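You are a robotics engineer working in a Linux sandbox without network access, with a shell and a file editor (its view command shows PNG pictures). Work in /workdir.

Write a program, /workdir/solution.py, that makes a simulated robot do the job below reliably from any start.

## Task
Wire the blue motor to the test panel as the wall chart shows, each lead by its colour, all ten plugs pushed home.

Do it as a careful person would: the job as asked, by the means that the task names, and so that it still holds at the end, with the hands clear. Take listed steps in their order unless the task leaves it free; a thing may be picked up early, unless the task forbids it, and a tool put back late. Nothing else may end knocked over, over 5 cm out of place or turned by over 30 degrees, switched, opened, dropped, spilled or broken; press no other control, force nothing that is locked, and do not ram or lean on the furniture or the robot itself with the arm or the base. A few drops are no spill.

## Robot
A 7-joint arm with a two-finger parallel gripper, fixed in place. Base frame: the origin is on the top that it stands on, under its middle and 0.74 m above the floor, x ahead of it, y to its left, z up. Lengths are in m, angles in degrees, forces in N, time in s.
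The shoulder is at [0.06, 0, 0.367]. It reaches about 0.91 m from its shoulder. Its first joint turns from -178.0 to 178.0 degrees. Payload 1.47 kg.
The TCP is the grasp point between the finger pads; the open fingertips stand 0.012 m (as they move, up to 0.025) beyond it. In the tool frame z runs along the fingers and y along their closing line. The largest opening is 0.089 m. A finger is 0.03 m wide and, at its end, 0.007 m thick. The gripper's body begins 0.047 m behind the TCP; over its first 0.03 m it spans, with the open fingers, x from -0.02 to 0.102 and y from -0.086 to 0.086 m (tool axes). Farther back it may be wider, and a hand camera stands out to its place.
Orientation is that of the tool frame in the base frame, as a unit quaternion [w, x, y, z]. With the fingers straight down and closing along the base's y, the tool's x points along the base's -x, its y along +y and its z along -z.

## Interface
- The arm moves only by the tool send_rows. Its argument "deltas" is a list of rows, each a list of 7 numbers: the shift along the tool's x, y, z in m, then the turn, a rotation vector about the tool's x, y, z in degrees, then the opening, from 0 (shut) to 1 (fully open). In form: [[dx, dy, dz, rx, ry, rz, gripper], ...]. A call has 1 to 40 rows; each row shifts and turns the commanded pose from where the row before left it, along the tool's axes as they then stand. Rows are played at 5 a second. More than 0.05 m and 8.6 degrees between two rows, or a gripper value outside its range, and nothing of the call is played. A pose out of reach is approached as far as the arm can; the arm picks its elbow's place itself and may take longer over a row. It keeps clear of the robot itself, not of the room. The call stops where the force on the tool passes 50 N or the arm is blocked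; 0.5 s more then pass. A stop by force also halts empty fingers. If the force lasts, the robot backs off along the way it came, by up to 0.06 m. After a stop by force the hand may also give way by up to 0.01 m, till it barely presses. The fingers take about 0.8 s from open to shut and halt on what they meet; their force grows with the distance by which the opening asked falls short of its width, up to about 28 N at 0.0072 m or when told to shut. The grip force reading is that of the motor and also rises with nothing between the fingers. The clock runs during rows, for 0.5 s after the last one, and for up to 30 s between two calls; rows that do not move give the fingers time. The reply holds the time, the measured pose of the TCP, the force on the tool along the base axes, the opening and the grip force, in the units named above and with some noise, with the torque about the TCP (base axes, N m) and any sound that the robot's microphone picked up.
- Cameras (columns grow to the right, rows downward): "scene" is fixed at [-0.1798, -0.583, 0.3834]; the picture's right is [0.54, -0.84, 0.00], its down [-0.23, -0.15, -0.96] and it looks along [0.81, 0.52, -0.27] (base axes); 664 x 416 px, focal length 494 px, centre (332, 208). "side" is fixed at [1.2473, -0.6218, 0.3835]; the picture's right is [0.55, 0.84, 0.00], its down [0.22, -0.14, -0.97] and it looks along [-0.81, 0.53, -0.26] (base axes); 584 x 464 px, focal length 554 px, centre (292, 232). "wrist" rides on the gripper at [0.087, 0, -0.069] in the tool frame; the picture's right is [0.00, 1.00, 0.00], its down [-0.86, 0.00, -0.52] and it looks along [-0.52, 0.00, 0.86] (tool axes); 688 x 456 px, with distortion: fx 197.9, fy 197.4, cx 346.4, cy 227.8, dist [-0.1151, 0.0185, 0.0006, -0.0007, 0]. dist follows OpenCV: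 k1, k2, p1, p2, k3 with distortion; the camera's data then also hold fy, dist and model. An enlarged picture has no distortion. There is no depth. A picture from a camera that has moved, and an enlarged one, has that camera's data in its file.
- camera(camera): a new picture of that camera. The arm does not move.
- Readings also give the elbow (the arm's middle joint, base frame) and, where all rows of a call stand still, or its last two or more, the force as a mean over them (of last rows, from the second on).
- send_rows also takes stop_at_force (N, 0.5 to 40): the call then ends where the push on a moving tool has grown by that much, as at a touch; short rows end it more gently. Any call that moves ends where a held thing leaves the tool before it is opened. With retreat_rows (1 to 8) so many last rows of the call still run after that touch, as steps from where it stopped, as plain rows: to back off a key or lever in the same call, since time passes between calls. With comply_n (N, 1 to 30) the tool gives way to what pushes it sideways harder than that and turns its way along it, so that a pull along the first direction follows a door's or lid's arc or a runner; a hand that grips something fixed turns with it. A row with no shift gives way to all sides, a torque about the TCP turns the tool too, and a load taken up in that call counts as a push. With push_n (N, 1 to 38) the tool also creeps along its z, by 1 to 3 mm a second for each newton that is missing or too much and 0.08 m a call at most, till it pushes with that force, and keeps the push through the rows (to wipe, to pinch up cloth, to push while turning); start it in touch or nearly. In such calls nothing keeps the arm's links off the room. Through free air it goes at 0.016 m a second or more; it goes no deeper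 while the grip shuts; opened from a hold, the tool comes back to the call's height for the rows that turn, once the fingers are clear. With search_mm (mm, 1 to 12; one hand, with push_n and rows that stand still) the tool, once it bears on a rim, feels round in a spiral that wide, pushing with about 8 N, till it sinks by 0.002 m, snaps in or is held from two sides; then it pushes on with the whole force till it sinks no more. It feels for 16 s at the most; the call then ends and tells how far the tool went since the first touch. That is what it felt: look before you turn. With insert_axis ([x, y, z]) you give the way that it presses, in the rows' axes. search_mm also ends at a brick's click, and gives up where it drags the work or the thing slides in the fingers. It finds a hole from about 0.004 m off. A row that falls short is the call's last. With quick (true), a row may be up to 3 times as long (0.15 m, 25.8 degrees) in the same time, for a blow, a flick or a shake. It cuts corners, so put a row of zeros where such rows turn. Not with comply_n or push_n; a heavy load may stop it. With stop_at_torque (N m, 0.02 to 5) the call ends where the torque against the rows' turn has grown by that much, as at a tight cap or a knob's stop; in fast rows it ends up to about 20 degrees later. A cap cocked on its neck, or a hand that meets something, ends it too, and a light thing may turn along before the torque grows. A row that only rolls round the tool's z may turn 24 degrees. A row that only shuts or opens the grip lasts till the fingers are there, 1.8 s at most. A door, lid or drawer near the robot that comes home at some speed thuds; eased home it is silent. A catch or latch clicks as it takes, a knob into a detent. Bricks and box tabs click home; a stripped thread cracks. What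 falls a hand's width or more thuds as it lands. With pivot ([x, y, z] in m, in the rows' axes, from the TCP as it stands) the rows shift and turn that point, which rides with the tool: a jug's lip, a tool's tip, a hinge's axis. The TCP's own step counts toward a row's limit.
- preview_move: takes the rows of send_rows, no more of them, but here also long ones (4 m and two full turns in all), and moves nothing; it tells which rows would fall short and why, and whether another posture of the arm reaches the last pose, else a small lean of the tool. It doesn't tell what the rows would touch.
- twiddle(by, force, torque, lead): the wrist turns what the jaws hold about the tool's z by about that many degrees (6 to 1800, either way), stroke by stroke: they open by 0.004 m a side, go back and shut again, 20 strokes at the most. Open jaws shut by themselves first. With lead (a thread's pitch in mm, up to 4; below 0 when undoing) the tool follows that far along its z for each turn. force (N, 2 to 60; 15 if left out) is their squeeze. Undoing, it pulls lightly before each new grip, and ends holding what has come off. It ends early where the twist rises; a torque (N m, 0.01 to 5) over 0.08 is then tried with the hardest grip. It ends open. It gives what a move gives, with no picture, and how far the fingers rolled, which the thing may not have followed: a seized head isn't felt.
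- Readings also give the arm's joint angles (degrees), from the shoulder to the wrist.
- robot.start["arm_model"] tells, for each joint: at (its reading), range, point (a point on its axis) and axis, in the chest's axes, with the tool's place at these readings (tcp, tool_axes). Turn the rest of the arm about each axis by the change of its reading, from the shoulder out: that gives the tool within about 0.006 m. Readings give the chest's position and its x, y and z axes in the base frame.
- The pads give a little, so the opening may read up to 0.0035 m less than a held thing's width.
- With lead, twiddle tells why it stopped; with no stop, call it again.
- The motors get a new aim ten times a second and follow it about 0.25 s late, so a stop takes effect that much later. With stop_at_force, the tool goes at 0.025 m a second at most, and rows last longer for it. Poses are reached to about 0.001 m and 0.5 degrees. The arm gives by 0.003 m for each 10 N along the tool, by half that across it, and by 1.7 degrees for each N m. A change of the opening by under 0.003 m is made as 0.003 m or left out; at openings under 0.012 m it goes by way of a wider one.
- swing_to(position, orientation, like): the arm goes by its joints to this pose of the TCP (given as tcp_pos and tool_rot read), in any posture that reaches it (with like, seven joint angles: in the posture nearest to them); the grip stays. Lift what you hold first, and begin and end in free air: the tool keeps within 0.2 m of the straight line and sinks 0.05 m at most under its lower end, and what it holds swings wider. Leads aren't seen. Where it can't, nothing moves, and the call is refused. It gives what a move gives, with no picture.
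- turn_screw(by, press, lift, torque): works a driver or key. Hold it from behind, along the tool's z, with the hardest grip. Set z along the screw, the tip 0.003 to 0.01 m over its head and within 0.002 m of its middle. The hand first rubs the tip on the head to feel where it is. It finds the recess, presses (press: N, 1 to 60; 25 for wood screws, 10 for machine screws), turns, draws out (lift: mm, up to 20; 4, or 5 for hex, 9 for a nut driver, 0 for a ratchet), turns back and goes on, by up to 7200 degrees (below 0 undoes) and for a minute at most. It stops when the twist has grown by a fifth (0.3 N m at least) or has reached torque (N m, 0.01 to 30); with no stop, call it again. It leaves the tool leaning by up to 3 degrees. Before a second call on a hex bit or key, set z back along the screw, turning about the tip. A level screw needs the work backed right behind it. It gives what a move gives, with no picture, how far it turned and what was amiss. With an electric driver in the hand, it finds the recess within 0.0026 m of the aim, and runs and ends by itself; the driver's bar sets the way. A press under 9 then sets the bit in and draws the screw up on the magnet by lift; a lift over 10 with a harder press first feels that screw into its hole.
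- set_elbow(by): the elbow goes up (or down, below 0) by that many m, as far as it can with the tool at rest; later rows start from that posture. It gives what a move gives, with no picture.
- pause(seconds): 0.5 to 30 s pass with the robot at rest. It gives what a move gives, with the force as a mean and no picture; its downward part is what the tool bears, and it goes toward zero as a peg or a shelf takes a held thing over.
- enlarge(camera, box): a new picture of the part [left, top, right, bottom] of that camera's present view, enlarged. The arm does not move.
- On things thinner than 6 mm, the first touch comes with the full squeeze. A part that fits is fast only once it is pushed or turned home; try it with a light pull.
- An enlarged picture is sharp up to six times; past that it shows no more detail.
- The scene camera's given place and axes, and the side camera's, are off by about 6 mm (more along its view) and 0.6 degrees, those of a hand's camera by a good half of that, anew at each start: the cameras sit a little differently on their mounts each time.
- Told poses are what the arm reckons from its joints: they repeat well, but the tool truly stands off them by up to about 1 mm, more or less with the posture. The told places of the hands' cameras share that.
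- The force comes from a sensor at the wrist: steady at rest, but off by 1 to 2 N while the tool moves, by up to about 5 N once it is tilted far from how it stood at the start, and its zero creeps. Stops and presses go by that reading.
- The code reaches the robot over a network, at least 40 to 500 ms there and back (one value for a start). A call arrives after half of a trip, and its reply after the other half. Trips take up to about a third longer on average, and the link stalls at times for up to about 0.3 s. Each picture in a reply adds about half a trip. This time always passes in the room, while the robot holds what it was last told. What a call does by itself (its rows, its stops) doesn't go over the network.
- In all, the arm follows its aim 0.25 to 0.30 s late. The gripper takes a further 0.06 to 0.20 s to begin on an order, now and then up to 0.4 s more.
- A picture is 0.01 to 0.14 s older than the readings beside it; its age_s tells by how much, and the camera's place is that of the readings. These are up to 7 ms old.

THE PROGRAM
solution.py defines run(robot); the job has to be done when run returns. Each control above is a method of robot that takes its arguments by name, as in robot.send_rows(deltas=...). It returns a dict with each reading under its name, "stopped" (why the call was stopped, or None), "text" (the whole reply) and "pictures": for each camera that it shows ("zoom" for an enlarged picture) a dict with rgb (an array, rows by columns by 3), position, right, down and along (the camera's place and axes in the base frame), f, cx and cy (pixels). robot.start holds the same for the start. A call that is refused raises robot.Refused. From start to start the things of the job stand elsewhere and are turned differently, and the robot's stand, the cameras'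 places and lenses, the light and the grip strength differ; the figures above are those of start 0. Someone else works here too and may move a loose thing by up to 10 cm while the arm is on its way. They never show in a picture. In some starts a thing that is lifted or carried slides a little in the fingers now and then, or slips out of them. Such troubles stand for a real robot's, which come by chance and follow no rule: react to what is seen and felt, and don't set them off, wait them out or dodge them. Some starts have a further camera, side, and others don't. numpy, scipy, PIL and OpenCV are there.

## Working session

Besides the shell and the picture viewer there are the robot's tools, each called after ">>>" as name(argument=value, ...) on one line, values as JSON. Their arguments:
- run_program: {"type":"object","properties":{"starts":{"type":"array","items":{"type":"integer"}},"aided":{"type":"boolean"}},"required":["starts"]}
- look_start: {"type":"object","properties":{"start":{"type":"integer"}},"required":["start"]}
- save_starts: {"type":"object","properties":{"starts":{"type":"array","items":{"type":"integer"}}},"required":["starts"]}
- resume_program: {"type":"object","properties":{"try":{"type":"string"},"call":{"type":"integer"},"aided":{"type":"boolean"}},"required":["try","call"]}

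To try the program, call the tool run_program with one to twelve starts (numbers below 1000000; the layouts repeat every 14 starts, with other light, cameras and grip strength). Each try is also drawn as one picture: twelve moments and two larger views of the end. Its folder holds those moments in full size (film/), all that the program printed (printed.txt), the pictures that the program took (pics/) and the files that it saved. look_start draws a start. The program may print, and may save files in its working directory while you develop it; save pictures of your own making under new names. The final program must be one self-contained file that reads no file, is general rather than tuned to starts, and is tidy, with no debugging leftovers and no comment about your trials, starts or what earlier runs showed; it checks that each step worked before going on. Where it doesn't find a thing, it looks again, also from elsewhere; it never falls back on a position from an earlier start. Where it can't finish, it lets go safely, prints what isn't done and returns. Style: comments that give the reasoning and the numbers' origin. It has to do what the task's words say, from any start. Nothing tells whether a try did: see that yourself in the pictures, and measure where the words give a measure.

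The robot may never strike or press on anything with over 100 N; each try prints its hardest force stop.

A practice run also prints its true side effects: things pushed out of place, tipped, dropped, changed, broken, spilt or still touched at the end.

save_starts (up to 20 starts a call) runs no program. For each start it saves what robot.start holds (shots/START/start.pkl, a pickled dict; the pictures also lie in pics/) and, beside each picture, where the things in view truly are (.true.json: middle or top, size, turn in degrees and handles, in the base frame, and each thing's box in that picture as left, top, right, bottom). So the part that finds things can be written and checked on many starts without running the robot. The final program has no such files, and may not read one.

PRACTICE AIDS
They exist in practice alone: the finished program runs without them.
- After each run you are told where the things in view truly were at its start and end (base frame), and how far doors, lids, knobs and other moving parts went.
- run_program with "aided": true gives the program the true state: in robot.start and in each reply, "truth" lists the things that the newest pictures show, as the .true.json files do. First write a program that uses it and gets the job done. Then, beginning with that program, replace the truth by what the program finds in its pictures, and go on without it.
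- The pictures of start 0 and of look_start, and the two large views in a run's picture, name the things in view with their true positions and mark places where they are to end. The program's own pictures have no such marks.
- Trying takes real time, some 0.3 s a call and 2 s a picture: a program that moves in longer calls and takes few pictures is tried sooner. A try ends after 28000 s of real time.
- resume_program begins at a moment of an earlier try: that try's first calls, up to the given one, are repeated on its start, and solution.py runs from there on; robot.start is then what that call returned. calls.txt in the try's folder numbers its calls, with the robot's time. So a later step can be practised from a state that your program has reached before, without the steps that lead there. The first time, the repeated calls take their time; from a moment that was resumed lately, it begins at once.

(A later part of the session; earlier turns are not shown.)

```bash
cd /workdir && cat src/80_job.py src/90_run.py
```

```text
# -------------------------------------------------------------------------------------- the job

class Job:
    def __init__(self, robot):
        self.robot = robot
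        self.arm = Arm(robot)
        self.bench = None
        self.devices = []
        self.room = None
        self.leads = []

    @property
    def ends(self):
        return [end for lead in self.leads for end in lead.ends]

    @property
    def plugged(self):
        return [end for end in self.ends if end.inserted]

    # ---- finding things

    def view_from(self, place, yaw, lean):
        """Brings the hand camera to place, or as near to it as the arm reaches."""
        towards_robot = np.sign((SHOULDER - place) @ self.bench.along) * self.bench.along
        for shift in np.arange(0, 0.3, 0.03):
            for swerve in (0, 15 * DEG, -15 * DEG):
                for side in (towards_robot, heading(yaw_of(place - SHOULDER))):
                    pose = self.arm.pose_for_camera(place + shift * side, yaw + swerve, lean)
                    if self.arm.kinematics.posture(pose) is not None:
                        return self.arm.travel(pose)
        raise Trouble("a viewpoint is out of reach")

    def locate_bench(self):
        """From the fixed cameras; failing that from the hand's, with the arm elsewhere."""
        pictures = self.robot.start["pictures"]
        names = sorted(pictures)
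        for bearing in (0, -30 * DEG, 30 * DEG, None):
            for name in names:
                self.bench = find_bench(Picture(pictures[name]))
                if self.bench is not None:
                    return
            if bearing is not None:
                place = at_height(SHOULDER + 0.33 * heading(bearing), 0.42)
                self.arm.swing(Pose(place, bearing + np.pi, 0.0).rolled_near())
                pictures = {name: self.robot.camera(camera=name)["pictures"][name] for name in names}
        raise Trouble("the bench with the leads was not found")

    def overlook(self, along=0.0, inward=-0.04, lean=10 * DEG, height=0.40):
        """From 0.4 m over the leads the camera sees all of them, and the sockets."""
        self.view_from(self.bench.point(along, inward, height), self.bench.yaw, lean)

    def locate_devices(self):
        """Finds both rows of sockets, then looks at each from three sides. Returns their labels."""
        for along, inward in ((0, -0.04), (0.10, -0.08), (-0.10, -0.08), (0, 0.03), (0, -0.14)):
            self.overlook(along, inward)
            for middle, half in ((0, 0.30), (-0.2, 0.2), (0.2, 0.2)):
                picture = self.arm.look([self.bench.point(middle + a, b, SOCKET_HEIGHT)
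                                         for a in (-half, half) for b in (0.06, 0.32)])
                for device in find_devices(picture):
                    if all(np.linalg.norm(device.centre - known.centre) > 0.1 for known in self.devices):
                        device.blueness = blueness(picture, device)
                        self.devices.append(device)
                if len(self.devices) >= 2:
                    break
            if len(self.devices) >= 2:
                break
        else:
            raise Trouble("the sockets of the panel and the motor were not both found")
        self.devices.sort(key=lambda device: device.blueness)
        self.devices = [self.devices[0], self.devices[-1]]
        self.devices[0].name, self.devices[1].name = "panel", "motor"
        sightings, portraits, labels = [], [], []
        for device in self.devices:
            fronts = []
            for swerve, lean, height in ((-30, 20, 0.27), (0, 30, 0.21), (30, 20, 0.27), (-10, 25, 0.24), (10, 35, 0.24)):
                self.view_from(at_height(device.centre - 0.2 * device.inward, height),
                               device.yaw + swerve * DEG, lean * DEG)
                picture = self.arm.look(device.label_plate)
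                for seen in find_devices(picture):
                    pixels = ring_pixels(picture, seen)
                    if pixels is not None and np.linalg.norm(seen.centre - device.centre) < 0.12:
                        sightings.append((picture, device, pixels))
                        fronts.append((abs(swerve), socket_labels(picture, seen), picture))
                        device.centre, device.yaw = seen.centre, seen.yaw
                legible = [front for front in fronts if front[1] is not None]
                if len(fronts) >= 3 and legible:
                    break
            if len(fronts) < 2 or not legible:
                raise Trouble(f"the {device.name}'s sockets could not be made out")
            _, glyphs, picture = min(legible, key=lambda front: front[0])
            labels.append(glyphs)
            portraits.append(picture)
        self.arm.mount, misfit = calibrate(self.devices, sightings)
        if misfit > 0.001:
            raise Trouble("the views of the sockets do not agree")
        for device, picture in zip(self.devices, portraits):
            device.lettering = lettering(Picture(picture.data, self.arm.mount), device)[0]
        self.room = Room(self.arm.kinematics, self.devices)
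        # From now on the bench's middle is 0.14 m before the faces, half way along them.
        faces = np.mean([device.centre for device in self.devices], axis=0)
        self.bench.centre = at_height(faces - 0.14 * self.bench.inward, 0.0)
        return labels

    def relocate(self, device):
        """Finds a device again: it stands loose on the bench, and may have been moved."""
        for back, height, swerve in ((0.22, 0.28, 0), (0.28, 0.32, 25), (0.28, 0.32, -25)):
            self.view_from(at_height(device.centre - back * device.inward, height), device.yaw + swerve * DEG, 20 * DEG)
            found = find_again(self.arm.look(device.from_local(box_corners(((-0.2, 0.2), (-0.1, 0.1), (0.06, 0.11))))), device)
            if found is not None:
                log("relocated", device.name, np.round(device.to_local(found.centre), 4), round((found.yaw - device.yaw) / DEG, 1))
                device.centre, device.yaw = found.centre, found.yaw
                return
        raise Trouble(f"the {device.name} is not where it was")

    def read_wiring(self, labels):
        """The steeper views look over a device that hides the chart's foot."""
        for along, inward, lean, height in ((0, -0.04, 38, 0.40), (0, 0.09, 25, 0.50), (0.1, 0.02, 38, 0.40),
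                                            (-0.1, 0.09, 20, 0.52), (0.1, 0.12, 15, 0.52), (0, -0.10, 38, 0.40)):
            self.overlook(along, inward, lean * DEG, height)
            picture = self.arm.look([self.bench.point(a, b, z) for a in (-0.3, 0.3) for b, z in ((0.38, 0.0), (0.45, 0.38))])
            wiring = read_chart(picture, self.bench, self.devices, labels)
            if wiring is not None:
                self.leads = [Lead(colour, [End(colour, *socket) for socket in sockets]) for colour, sockets in wiring.items()]
                return
        raise Trouble("the chart could not be read")

    def survey(self, along=0.0):
        """Maps all the leads from above, in two enlarged pictures that also show the devices' letters."""
        self.overlook(along, -0.03, -4 * DEG)
        pictures = [self.arm.look([self.bench.point(a * side, b, 0) for a in (-0.03, 0.46) for b in (-0.22, 0.25)])
                    for side in (-1, 1)]
        for device in self.devices:
            likenesses = [likeness for picture in pictures if (likeness := lettering_likeness(picture, device)) is not None]
            log("   letters", device.name, np.round(likenesses, 2))
            if max(likenesses, default=1) < 0.5:
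                self.relocate(device)
        return LeadMap(pictures, self.room.outlines, self.bench.point(0, 0, PLUG_RADIUS), self.bench.yaw - np.pi / 2,
                       ((-0.52, 0.52), (-0.26, 0.28)), 0.001)

    def close_look(self, grip, point):
        """Maps the bench round point from over a grip."""
        if not self.arm.move(grip.shifted(LOOK_RISE * UP)):
            raise Trouble("the hand was stopped over the bench")
        ranges = ((-0.065, 0.05), (-0.045, 0.045))
        corners = [point + a * heading(grip.yaw) + b * heading(grip.yaw + np.pi / 2) for a, b in itertools.product(*ranges)]
        return LeadMap([self.arm.look(corners)], self.room.outlines, point, grip.yaw, ranges, 0.0005)

    def inspect(self, device, height):
        """Looks straight down along a device's face. Returns how far the plugs that are in its
        sockets stand proud, by their End."""
        self.view_from(at_height(device.centre - 0.012 * device.inward, height), device.yaw, 0.0)
        ranges = ((-0.085, 0.01), (-0.095, 0.095))
        picture = self.arm.look([device.centre + a * device.inward + b * device.along for a, b in itertools.product(*ranges)])
        view = LeadMap([picture], self.room.outlines, device.centre, device.yaw, ranges, 0.0005)
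        gaps = {end: view.proudness(end.colour, end.socket, device.yaw) for end in self.ends if end.device is device}
        log("inspect", device.name, {end.colour: gap and round(gap * 1000, 1) for end, gap in gaps.items()})
        return {end: gap for end, gap in gaps.items() if gap is not None}

    # ---- gripping

    def rise(self):
        """Goes up slowly: a cable that hangs on a finger would drag its device along. Where one
        pulls, the hand sinks and gives way to it."""
        arm = self.arm
        for _ in range(8):
            slack = arm.force
            if arm.pose.position[2] > TRAVEL_HEIGHT - 0.005 or arm.move(arm.pose.at_height(TRAVEL_HEIGHT), guard=5):
                return
            log("caught", arm.position, arm.force - slack)
            arm.move(arm.pose.shifted(0.02 * unit(at_height(arm.force - slack, 0.0)) - 0.02 * UP), guard=5)
        raise Trouble("the hand is caught in a cable")

    def let_go(self, gap=RELEASE_GAP):
        """Opens, draws the fingers straight off what they held, and goes up."""
        arm = self.arm
        arm.grip(gap)
        if arm.pose.bank:
            arm.move(arm.pose.shifted(-0.06 * arm.axes[:, 2]), guard=8)
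        self.rise()

    def touch_down(self, grip, gap, leeway=0.002):
        """Comes down until the fingertips touch the bench, or something up to leeway over it, and
        backs off a little. Returns how much more than planned it backed off."""
        arm = self.arm
        if abs(arm.asked_gap - gap) > 0.001:
            arm.grip(gap)
        level = touch_height(grip.lean, gap)
        if not arm.move(grip.shifted(0.025 * UP)):
            raise Trouble("the hand was stopped over the bench")
        # The arm reckons its height to 0.001 m, so the first move ends short of the bench but not of a cable.
        if arm.move(grip.at_height(level + 0.002), guard=4):
            arm.move(grip.at_height(level - 0.002))
        touched = arm.position[2]
        if touched > level + leeway:
            raise Trouble("the fingers came down on something")
        arm.move(grip.at_height(touched + TIP_CLEARANCE + 0.0003))
        return arm.position[2] - touched - TIP_CLEARANCE

    def shut_on(self, thinnest, thickest):
        self.arm.grip(0.0)
        if not thinnest < self.arm.gap < thickest:
            raise Trouble(f"the fingers shut at {self.arm.gap:.4f} m")

    def rake(self, drag):
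        """Draws a cable away from a face with the backs of the shut fingers."""
        arm = self.arm
        arm.grip(0.0)
        arm.travel(drag.start.at_height(TRAVEL_HEIGHT))
        self.touch_down(drag.start, 0.0)
        arm.move(drag.goal.at_height(arm.pose.position[2]), guard=5)
        arm.move(arm.pose.shifted(0.004 * heading(arm.pose.yaw) + 0.002 * UP))
        self.rise()

    def drag(self, drag):
        """Pinches a lead, moves it and lays it down again."""
        arm, colour = self.arm, drag.lead.colour
        arm.grip(drag.gap)
        arm.travel(drag.start.at_height(TRAVEL_HEIGHT))
        point = at_height(drag.start.position, PLUG_RADIUS)
        view = self.close_look(drag.start, point)
        # The camera looks along the lead, so its place to the side is true whatever its height.
        offsets = (view.points[view.masks[colour]] - point) @ view.directions.T
        aside = offsets[(np.abs(offsets[:, 0]) < FINGER_HALF_WIDTH) & (np.abs(offsets[:, 1]) < 0.016), 1]
        if len(aside) * view.step ** 2 < 0.015 * 2 * CABLE_RADIUS:
            raise Trouble(f"the {colour} lead is not where it was")
        shift = np.median(aside) * view.directions[1]
        pinch = drag.start.shifted(shift)
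        gap = width_for_fingers(view, colour, point + shift, pinch.yaw, drag.thickness) or min(drag.gap, 1.55 * drag.thickness)
        if not self.room.allows(pinch, gap, 0.002):
            raise Trouble(f"there is no room to pinch the {colour} lead")
        self.touch_down(pinch, gap, 0.006 if drag.thickness > 0.01 else 0.002)
        # The pads give, so one cable reads 0.003 m and two read over 0.006 m.
        self.shut_on(0.0008, 1.5 * drag.thickness - 0.0043)
        lifted = arm.pose.shifted(drag.lift * UP)
        if not arm.move(lifted, drag.goal.at_height(lifted.position[2]), guard=5):
            log("snagged", arm.position, arm.force)
            gone = np.linalg.norm((arm.pose.position - lifted.position)[:2])
            arm.move(lifted.towards(arm.pose, 1 - 0.045 / max(gone, 0.045)).at_height(arm.pose.position[2]), guard=8)
        arm.move(arm.pose.at_height(lifted.position[2] - drag.lift + 0.001), guard=4)
        self.let_go(drag.thickness + 0.009)

    def pick(self, pick):
        """Looks at the plug from close by, and takes it. Returns the plan as it then stands, and how
        much lower than planned the plug is in the fingers."""
        arm, end = self.arm, pick.end
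        arm.grip(pick.gap)
        arm.travel(pick.grip.at_height(TRAVEL_HEIGHT))
        for _ in range(3):
            view = self.close_look(pick.grip, pick.plug.centre)
            plugs = [plug for plug in view.plugs[end.colour] if abs(wrap(plug.yaw - pick.plug.yaw)) < 1.0]
            if not plugs:
                raise Trouble(f"the {end.colour} plug is not where it was")
            before, pick = pick, plan_pick(self.room, view, end, plugs[0], self.plugged, abs(pick.grip.roll - end.roll) > np.pi)
            if pick is None or abs(pick.grip.yaw - before.grip.yaw) > 1.0:
                raise Trouble(f"the {end.colour} plug can't be taken as it lies")
            if np.linalg.norm(pick.plug.centre - before.plug.centre) < 0.012:
                break
        lower = self.touch_down(pick.grip, pick.gap)
        # Across its flats or its corners, the body reads 0.0127 to 0.0141 m.
        self.shut_on(0.0110, 0.0148)
        log("picked roll", round(pick.grip.roll / DEG), "lean", round(pick.grip.lean / DEG), "bank", round(pick.route[-1].bank / DEG), "skew", round(wrap(pick.grip.yaw - pick.plug.yaw) / DEG), "gap", arm.gap, "lower", round(lower, 4))
        return pick, lower

    def find_hole(self, end, ready):
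        """From ready, with the pin 0.012 m before the socket, gets the pin into the hole. Returns how
        deep it is and the load on the free hand, or None."""
        arm, device = self.arm, end.device
        around = [end.socket + a * device.inward + b * device.along for a in (-0.075, 0.02) for b in (-0.02, 0.02)]
        ring = find_ring(arm.look(around), end.socket, device)
        log("ring", None if ring is None else np.round(device.to_local(ring) - device.to_local(end.socket), 4))
        if ring is not None:
            # Seen from above, a ring that looks too high may as well be too far: half is taken.
            ready = ready.shifted(((ring - end.socket) @ device.along) * device.along + 0.5 * (ring - end.socket)[2] * UP)
        # The pin finds the hole from 0.002 m off. If the plug slid in the fingers, it is too high or too low.
        for aside, up in ((0, 0), (0, 0.003), (0, -0.003), (0, 0.006), (0.0025, 0), (-0.0025, 0)):
            start = ready.shifted(0.008 * device.inward + aside * device.along + up * UP)
            arm.settle(start, 0.0005, guard=6)
            slack = arm.load
            arm.move(arm.pose.shifted(0.014 * device.inward), step=0.002, guard=9)
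            depth = float((arm.position - start.position) @ device.inward) - 0.004
            log("in", round(depth, 4), np.round((arm.force - slack[0]) @ np.array([device.along, device.inward, UP]).T, 1))
            if depth > 0.004:
                return depth, slack
            arm.move(arm.pose.shifted(-0.007 * device.inward))
        return None

    def plug_in(self, pick):
        """Takes a plug to its socket and pushes it in; if that fails, it goes back the way it came."""
        arm, end = self.arm, pick.end
        pick, lower = self.pick(pick)
        passed, entry, snaps = [], None, arm.snaps
        for pose in pick.route:
            if not arm.move(pose.shifted(lower * UP), guard=7) or arm.gap < 0.011:
                break
            passed.append(arm.pose)
        else:
            entry = self.find_hole(end, arm.pose)
        if entry is None:
            if arm.gap > 0.0008:
                arm.move(*reversed(passed), pick.grip.shifted(0.002 * UP), guard=10)
            raise Trouble(f"{end} did not get into its socket")
        depth, slack = entry
        end.inserted = True
        # The pin is 0.018 m long. A hand that gets 0.003 m farther without a snap is slipping.
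        self.push(end, slack, 0.021 - depth)
        end.home = arm.snaps > snaps
        self.let_go()

    def push(self, end, slack, room):
        """Pushes a plug in, harder by 2 to 6 N a step, until the hand has gone room or the force is
        more than the 35 N that plugs take at most. slack is the load on the free hand. A plug snaps
        0.001 m short of the face, so two more steps follow that."""
        arm, inward = self.arm, end.device.inward
        start, snaps, steps_since_snap = arm.position, arm.snaps, 0
        trace = []
        for _ in range(40):
            # The arm gives unevenly, and would bear on the pin sideways with up to half of the push,
            # which jams it. So each step yields to the side force and to the torque about the socket,
            # by about as much as the arm itself gives: 0.00025 m per N and 1.2 degrees per N m.
            (force, torque), lever = arm.load - slack, arm.position - end.socket
            swing = 1.2 * DEG * (torque + np.cross(lever, force))
            aside = 0.00025 * force + np.cross(swing, lever)
            free = arm.move(arm.pose.turned(swing).shifted(aside + (0.0025 - aside @ inward) * inward), step=0.002)
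            pushing, gone = (slack[0] - arm.force) @ inward, (arm.position - start) @ inward
            steps_since_snap += arm.snaps > snaps
            _f, _t = arm.load - slack
            _m = np.array([end.device.along, inward, UP]).T
            log("      step", f"{gone * 1000:.1f}", np.round(-_f @ _m, 1), np.round((_t + np.cross(arm.position - end.socket, _f)) @ _m, 2), round((arm.pose.yaw - end.device.yaw) / DEG % 360, 1), round(arm.pose.lean / DEG, 1), steps_since_snap)
            trace.append(f"{gone * 1000:.1f}:{pushing:.0f}" + "*" * (steps_since_snap == 1))
            if not free or pushing > (30 if steps_since_snap else 38) or gone > room or steps_since_snap > 2:
                break
        log("push", steps_since_snap, " ".join(trace))
        # It lets go with a few N still on, which does not draw the plug back.
        arm.relax(0.002 * inward)

    def press_home(self, end, proud):
        """Takes a plug that stands proud by its boot. The fingers then push on the body's shoulder,
        which carries more than friction on its sides does."""
        arm, snaps = self.arm, self.arm.snaps
        pads = np.array([0.0, 0.0, tip_reach(0.01) - 0.008])
        depth = PLUG_REAR - PLUG_FRONT - FINGER_HALF_WIDTH - 0.001
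        bank = self.room.bank(end, pads, (depth - proud, depth), 0.0, [other for other in self.plugged if other is not end])
        if bank is None:
            raise Trouble(f"there is no room to press {end} home")
        grip = end.facing(pads, depth - proud, 0.0, bank)
        above = grip.shifted(-0.06 * grip.axes[:, 2])
        arm.grip(RELEASE_GAP)
        arm.travel(above.at_height(TRAVEL_HEIGHT))
        if not (arm.move(above) and arm.settle(grip, 0.0007, guard=5)):
            raise Trouble(f"something is in the way over {end}")
        arm.grip(0.0)
        log("boot", arm.gap)
        # The boot reads 0.008 to 0.009 m.
        if arm.gap > 0.006:
            self.push(end, arm.load, proud + 0.006)
        end.home = arm.snaps > snaps
        self.let_go()

    def make_room(self, device):
        """Where something like the corner of the robot's plate stands before a socket, turns the
        device away from it by nudging the other end of its face. A nudge turns it by 7 degrees and
        moves it 0.01 m, so it gets two at most."""
        arm, ends = self.arm, sorted((end for end in self.ends if end.device is device), key=lambda end: end.index)
        while device.nudges < 2:
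            blocked = [end.index for end in ends if not end.inserted and not self.room.is_open(end, ends)]
            if not blocked:
                return
            far, side = (ends[-1], 1) if np.mean(blocked) < 2 else (ends[0], -1)
            start = far.facing(np.array([-FINGER_HALF_WIDTH, 0, tip_reach(0)]), -0.007, REACHING_LEAN, 0.0)
            start = start.shifted(side * 0.02 * device.along - 0.024 * UP)
            if not self.room.allows_descent(start, 0.0):
                return
            log("nudge", device.name, blocked)
            device.nudges += 1
            arm.grip(0.0)
            arm.travel(start.at_height(TRAVEL_HEIGHT))
            if arm.move(start.shifted(0.06 * UP)) and arm.move(start, guard=5):
                # A push that rises takes weight off that corner, and needs 28 N where a level one needs 50.
                arm.move(start.shifted(0.042 * (device.inward + 0.85 * UP)), step=0.003, guard=38)
                log("nudged", arm.position, arm.force)
                arm.move(start.at_height(arm.position[2]), step=0.005)
            self.rise()
            self.relocate(device)

    # ---- the whole

    def secure(self, device):
        """Checks a device's plugs by sight, and presses home those that stand proud."""
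        mine = [end for end in self.ends if end.device is device]
        for presses_left in (2, 1, 0):
            gaps = self.inspect(device, 0.30)
            if any(end.inserted and end not in gaps for end in mine):
                self.relocate(device)
                gaps = self.inspect(device, 0.33)
            # A plug that is home measures up to 0.0035 m off the face, one before its catch 0.005 m more.
            for end in mine:
                end.inserted, end.home = end in gaps, end.home and gaps.get(end, 1) < 0.005
            proud = [end for end in gaps if not end.home]
            if not proud or not presses_left:
                return
            for end in proud:
                self.press_home(end, gaps[end])

    def carry_out(self, step):
        if isinstance(step, Drag):
            log(step.lead.colour, "Drag", "RAKE" if not step.gap else "plug" if step.thickness > 0.01 else "cable", np.round(step.start.position[:2], 3), np.round((step.goal.position - step.start.position)[:2], 3), round((step.goal.yaw - step.start.yaw) / DEG), "HIGH" if step.lift > 0.05 else "")
            step.lead.tried.append(step.start.position)
            step.lead.drags += 1
            (self.drag if step.gap else self.rake)(step)
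            return
        log(step.end, "Pick")
        lead = next(lead for lead in self.leads if step.end in lead.ends)
        lead.tried.append(step.plug.centre)
        self.plug_in(step)
        lead.drags = 0
        if not step.end.home:
            self.secure(step.end.device)

    def wire(self):
        """Works until all plugs are seen to be home, nothing more can be got at, or it has taken
        four times the steps that a tidy bench needs."""
        sides, in_order = [0.0, 0.12, -0.12], False
        for _ in range(60):
            try:
                if len(self.plugged) == len(self.ends):
                    for device in self.devices:
                        self.secure(device)
                    if len(self.plugged) == len(self.ends):
                        return
                for device in self.devices:
                    self.make_room(device)
                planner = Planner(self.room, self.survey(sides[0]), self.leads)
                if not in_order:
                    self.leads.sort(key=planner.remoteness)
                    in_order = True
                    log("order", [lead.colour for lead in self.leads])
                step = planner.next_step()
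                if step is not None:
                    sides = [0.0, 0.12, -0.12]
                    self.carry_out(step)
                elif not (sides := sides[1:]):
                    return
            except Trouble as trouble:
                log("TROUBLE", trouble)
                self.let_go(max(self.arm.asked_gap, RELEASE_GAP))


def run(robot):
    job = Job(robot)
    try:
        job.locate_bench()
        job.read_wiring(job.locate_devices())
        job.wire()
    except (Trouble, robot.Refused) as trouble:
        print(f"Stopped: {trouble}.")
        with contextlib.suppress(Trouble, robot.Refused):
            job.let_go(max(job.arm.asked_gap, RELEASE_GAP))
    missing = [str(end) for end in job.ends if not end.home]
    if not job.ends:
        print("Not done: no lead is plugged in.")
    elif missing:
        print(f"Not done: {', '.join(missing)}.")
    else:
        print("All ten plugs are home.")
```

>>> run_program(starts=[18,23,17,25], aided=true)

```text
start 18: the program ran to its end; ended at 153 s after 94 calls; force stops 0; side effects: none; picture: runs/018_start18/film.png
truly, at the start (base frame, m): red test lead middle [0.501, 0.375, 0.003]; red plug middle [0.342, 0.205, 0.006], turned -92.0 degrees; red plug middle [0.66, 0.545, 0.006], turned -73.0 degrees; black test lead middle [0.283, 0.309, 0.004]; black plug middle [0.163, 0.116, 0.007], turned -45.0 degrees; black plug middle [0.384, 0.517, 0.006], turned 144.0 degrees; yellow test lead middle [0.46, 0.417, 0.003]; yellow plug middle [0.288, 0.26, 0.006], turned -77.0 degrees; yellow plug middle [0.632, 0.574, 0.006], turned -112.0 degrees; blue test lead middle [0.344, 0.366, 0.004]; blue plug middle [0.168, 0.215, 0.006], turned -77.0 degrees; blue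 plug middle [0.519, 0.519, 0.006], turned -53.0 degrees; green test lead middle [0.388, 0.464, 0.003]; green plug middle [0.218, 0.308, 0.006], turned -40.0 degrees; green plug middle [0.562, 0.618, 0.006], turned -48.0 degrees; grey test panel middle [0.147, 0.445, 0.07], turned 37.0 degrees
truly, at the end (base frame, m): red test lead middle [0.349, 0.392, 0.03]; red plug middle [0.199, 0.376, 0.062], turned 53.0 degrees; red plug middle [0.373, 0.571, 0.062], turned 111.0 degrees; black test lead middle [0.283, 0.309, 0.004]; black plug middle [0.163, 0.116, 0.007], turned -45.0 degrees; black plug middle [0.384, 0.517, 0.006], turned 144.0 degrees; yellow test lead middle [0.46, 0.417, 0.003]; yellow plug middle [0.288, 0.26, 0.007], turned -48.0 degrees; yellow plug middle [0.632, 0.574, 0.007], turned -48.0 degrees; blue test lead middle [0.344, 0.366, 0.004]; blue plug middle [0.168, 0.215, 0.006], turned -77.0 degrees; blue plug middle [0.519, 0.519, 0.006], turned -53.0 degrees; green test lead middle [0.388, 0.464, 0.003]; green plug middle [0.218, 0.308, 0.006], turned -40.0 degrees; green plug middle [0.562, 0.618, 0.006], turned -48.0 degrees; rewound blue motor middle [0.322, 0.656, 0.07], turned 30.0 degrees

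start 23: the program ran to its end; ended at 154 s after 98 calls; force stops 0; side effects: none; picture: runs/018_start23/film.png
truly, at the start (base frame, m): red test lead middle [0.301, -0.521, 0.003]; red plug middle [0.138, -0.355, 0.006], turned 176.0 degrees; red plug middle [0.465, -0.687, 0.006], turned -165.0 degrees; black test lead middle [0.239, -0.387, 0.003]; black plug middle [0.072, -0.224, 0.006], turned 172.0 degrees; black plug middle [0.39, -0.563, 0.006], turned 152.0 degrees; yellow test lead middle [0.351, -0.472, 0.003]; yellow plug middle [0.192, -0.302, 0.006], turned -170.0 degrees; yellow plug middle [0.509, -0.643, 0.006], turned 153.0 degrees; blue test lead middle [0.353, -0.353, 0.003]; blue plug middle [0.22, -0.162, 0.006], turned 73.0 degrees; blue plug middle [0.487, -0.544, 0.006], turned -170.0 degrees; green test lead middle [0.479, -0.388, 0.003]; green plug middle [0.308, -0.231, 0.006], turned 145.0 degrees; green plug middle [0.663, -0.531, 0.006], turned -165.0 degrees; grey test panel middle [0.37, -0.148, 0.07], turned -45.0 degrees
truly, at the end (base frame, m): red test lead middle [0.309, -0.371, 0.03]; red plug middle [0.308, -0.209, 0.062], turned -17.0 degrees; red plug middle [0.478, -0.403, 0.062], turned 58.0 degrees; black test lead middle [0.239, -0.387, 0.003]; black plug middle [0.072, -0.224, 0.007], turned -135.0 degrees; black plug middle [0.39, -0.563, 0.007], turned -148.0 degrees; yellow test lead middle [0.351, -0.472, 0.003]; yellow plug middle [0.192, -0.302, 0.007], turned -138.0 degrees; yellow plug middle [0.509, -0.643, 0.006], turned 153.0 degrees; blue test lead middle [0.353, -0.353, 0.003]; blue plug middle [0.22, -0.162, 0.006], turned 73.0 degrees; blue plug middle [0.487,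 -0.544, 0.006], turned -170.0 degrees; green test lead middle [0.479, -0.388, 0.003]; green plug middle [0.308, -0.231, 0.006], turned 145.0 degrees; green plug middle [0.663, -0.531, 0.006], turned -165.0 degrees; rewound blue motor middle [0.562, -0.352, 0.07], turned -59.0 degrees

start 17: the program ran to its end; ended at 120 s after 85 calls; force stops 0; side effects: none; picture: runs/018_start17/film.png
truly, at the start (base frame, m): red test lead middle [0.644, -0.147, 0.003]; red plug middle [0.411, -0.136, 0.006], turned -141.0 degrees; red plug middle [0.876, -0.157, 0.006], turned -122.0 degrees; black test lead middle [0.503, -0.103, 0.003]; black plug middle [0.273, -0.095, 0.006], turned -86.0 degrees; black plug middle [0.735, -0.124, 0.006], turned 76.0 degrees; yellow test lead middle [0.592, -0.05, 0.004]; yellow plug middle [0.362, -0.072, 0.006], turned -90.0 degrees; yellow plug middle [0.824, -0.041, 0.006], turned -164.0 degrees; blue test lead middle [0.51, -0.068, 0.004]; blue plug middle [0.291, -0.14, 0.006], turned 93.0 degrees; blue plug middle [0.74, -0.032, 0.006], turned -78.0 degrees; green test lead middle [0.642, 0.012, 0.003]; green plug middle [0.411, -0.014, 0.006], turned -141.0 degrees; green plug middle [0.874, 0.039, 0.006], turned -104.0 degrees; grey test panel middle [0.402, 0.119, 0.07], turned 8.0 degrees
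truly, at the end (base frame, m): red test lead middle [0.554, -0.071, 0.031]; red plug middle [0.414, 0.033, 0.062], turned 82.0 degrees; red plug middle [0.681, 0.028, 0.062], turned 117.0 degrees; black test lead middle [0.503, -0.103, 0.003]; black plug middle [0.273, -0.095, 0.007], turned -77.0 degrees; black plug middle [0.735, -0.124, 0.007], turned -95.0 degrees; yellow test lead middle [0.592, -0.05, 0.004]; yellow plug middle [0.362, -0.072, 0.007], turned -87.0 degrees; yellow plug middle [0.824, -0.041, 0.006], turned -164.0 degrees; blue test lead middle [0.51, -0.068, 0.004]; blue plug middle [0.291, -0.14, 0.006], turned 93.0 degrees; blue plug middle [0.74, -0.032, 0.006], turned -78.0 degrees; green test lead middle [0.642, 0.012, 0.003]; green plug middle [0.411, -0.014, 0.006], turned -141.0 degrees; green plug middle [0.874, 0.039, 0.006], turned -104.0 degrees; rewound blue motor middle [0.668, 0.126, 0.07], turned 7.0 degrees

start 25: the program ran to its end; ended at 141 s after 91 calls; force stops 0; side effects: none; picture: runs/018_start25/film.png
truly, at the start (base frame, m): red test lead middle [0.624, -0.24, 0.003]; red plug middle [0.392, -0.247, 0.006], turned -137.0 degrees; red plug middle [0.857, -0.233, 0.006], turned -118.0 degrees; black test lead middle [0.437, -0.196, 0.003]; black plug middle [0.204, -0.189, 0.006], turned -118.0 degrees; black plug middle [0.67, -0.204, 0.006], turned -130.0 degrees; yellow test lead middle [0.658, -0.098, 0.003]; yellow plug middle [0.441, -0.039, 0.006], turned -101.0 degrees; yellow plug middle [0.871, -0.157, 0.006], turned -92.0 degrees; blue test lead middle [0.479, -0.152, 0.003]; blue plug middle [0.246, -0.153, 0.006], turned 170.0 degrees; blue plug middle [0.712, -0.152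, 0.006], turned -112.0 degrees; green test lead middle [0.562, -0.1, 0.004]; green plug middle [0.332, -0.066, 0.006], turned -172.0 degrees; green plug middle [0.793, -0.122, 0.006], turned -82.0 degrees; grey test panel middle [0.408, 0.102, 0.07], turned 0.0 degrees
truly, at the end (base frame, m): red test lead middle [0.529, -0.121, 0.031]; red plug middle [0.409, 0.014, 0.062], turned 15.0 degrees; red plug middle [0.669, -0.058, 0.062], turned 96.0 degrees; black test lead middle [0.437, -0.196, 0.003]; black plug middle [0.204, -0.189, 0.007], turned -92.0 degrees; black plug middle [0.67, -0.204, 0.007], turned -93.0 degrees; yellow test lead middle [0.658, -0.098, 0.003]; yellow plug middle [0.441, -0.039, 0.006], turned -101.0 degrees; yellow plug middle [0.871, -0.157, 0.006], turned -92.0 degrees; blue test lead middle [0.479, -0.152, 0.003]; blue plug middle [0.246, -0.153, 0.007], turned -90.0 degrees; blue plug middle [0.712, -0.152, 0.007], turned -93.0 degrees; green test lead middle [0.562, -0.1, 0.004]; green plug middle [0.332, -0.066, 0.006], turned -172.0 degrees; green plug middle [0.793, -0.122, 0.006], turned -82.0 degrees; rewound blue motor middle [0.668, 0.041, 0.07], turned 0.0 degrees
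```

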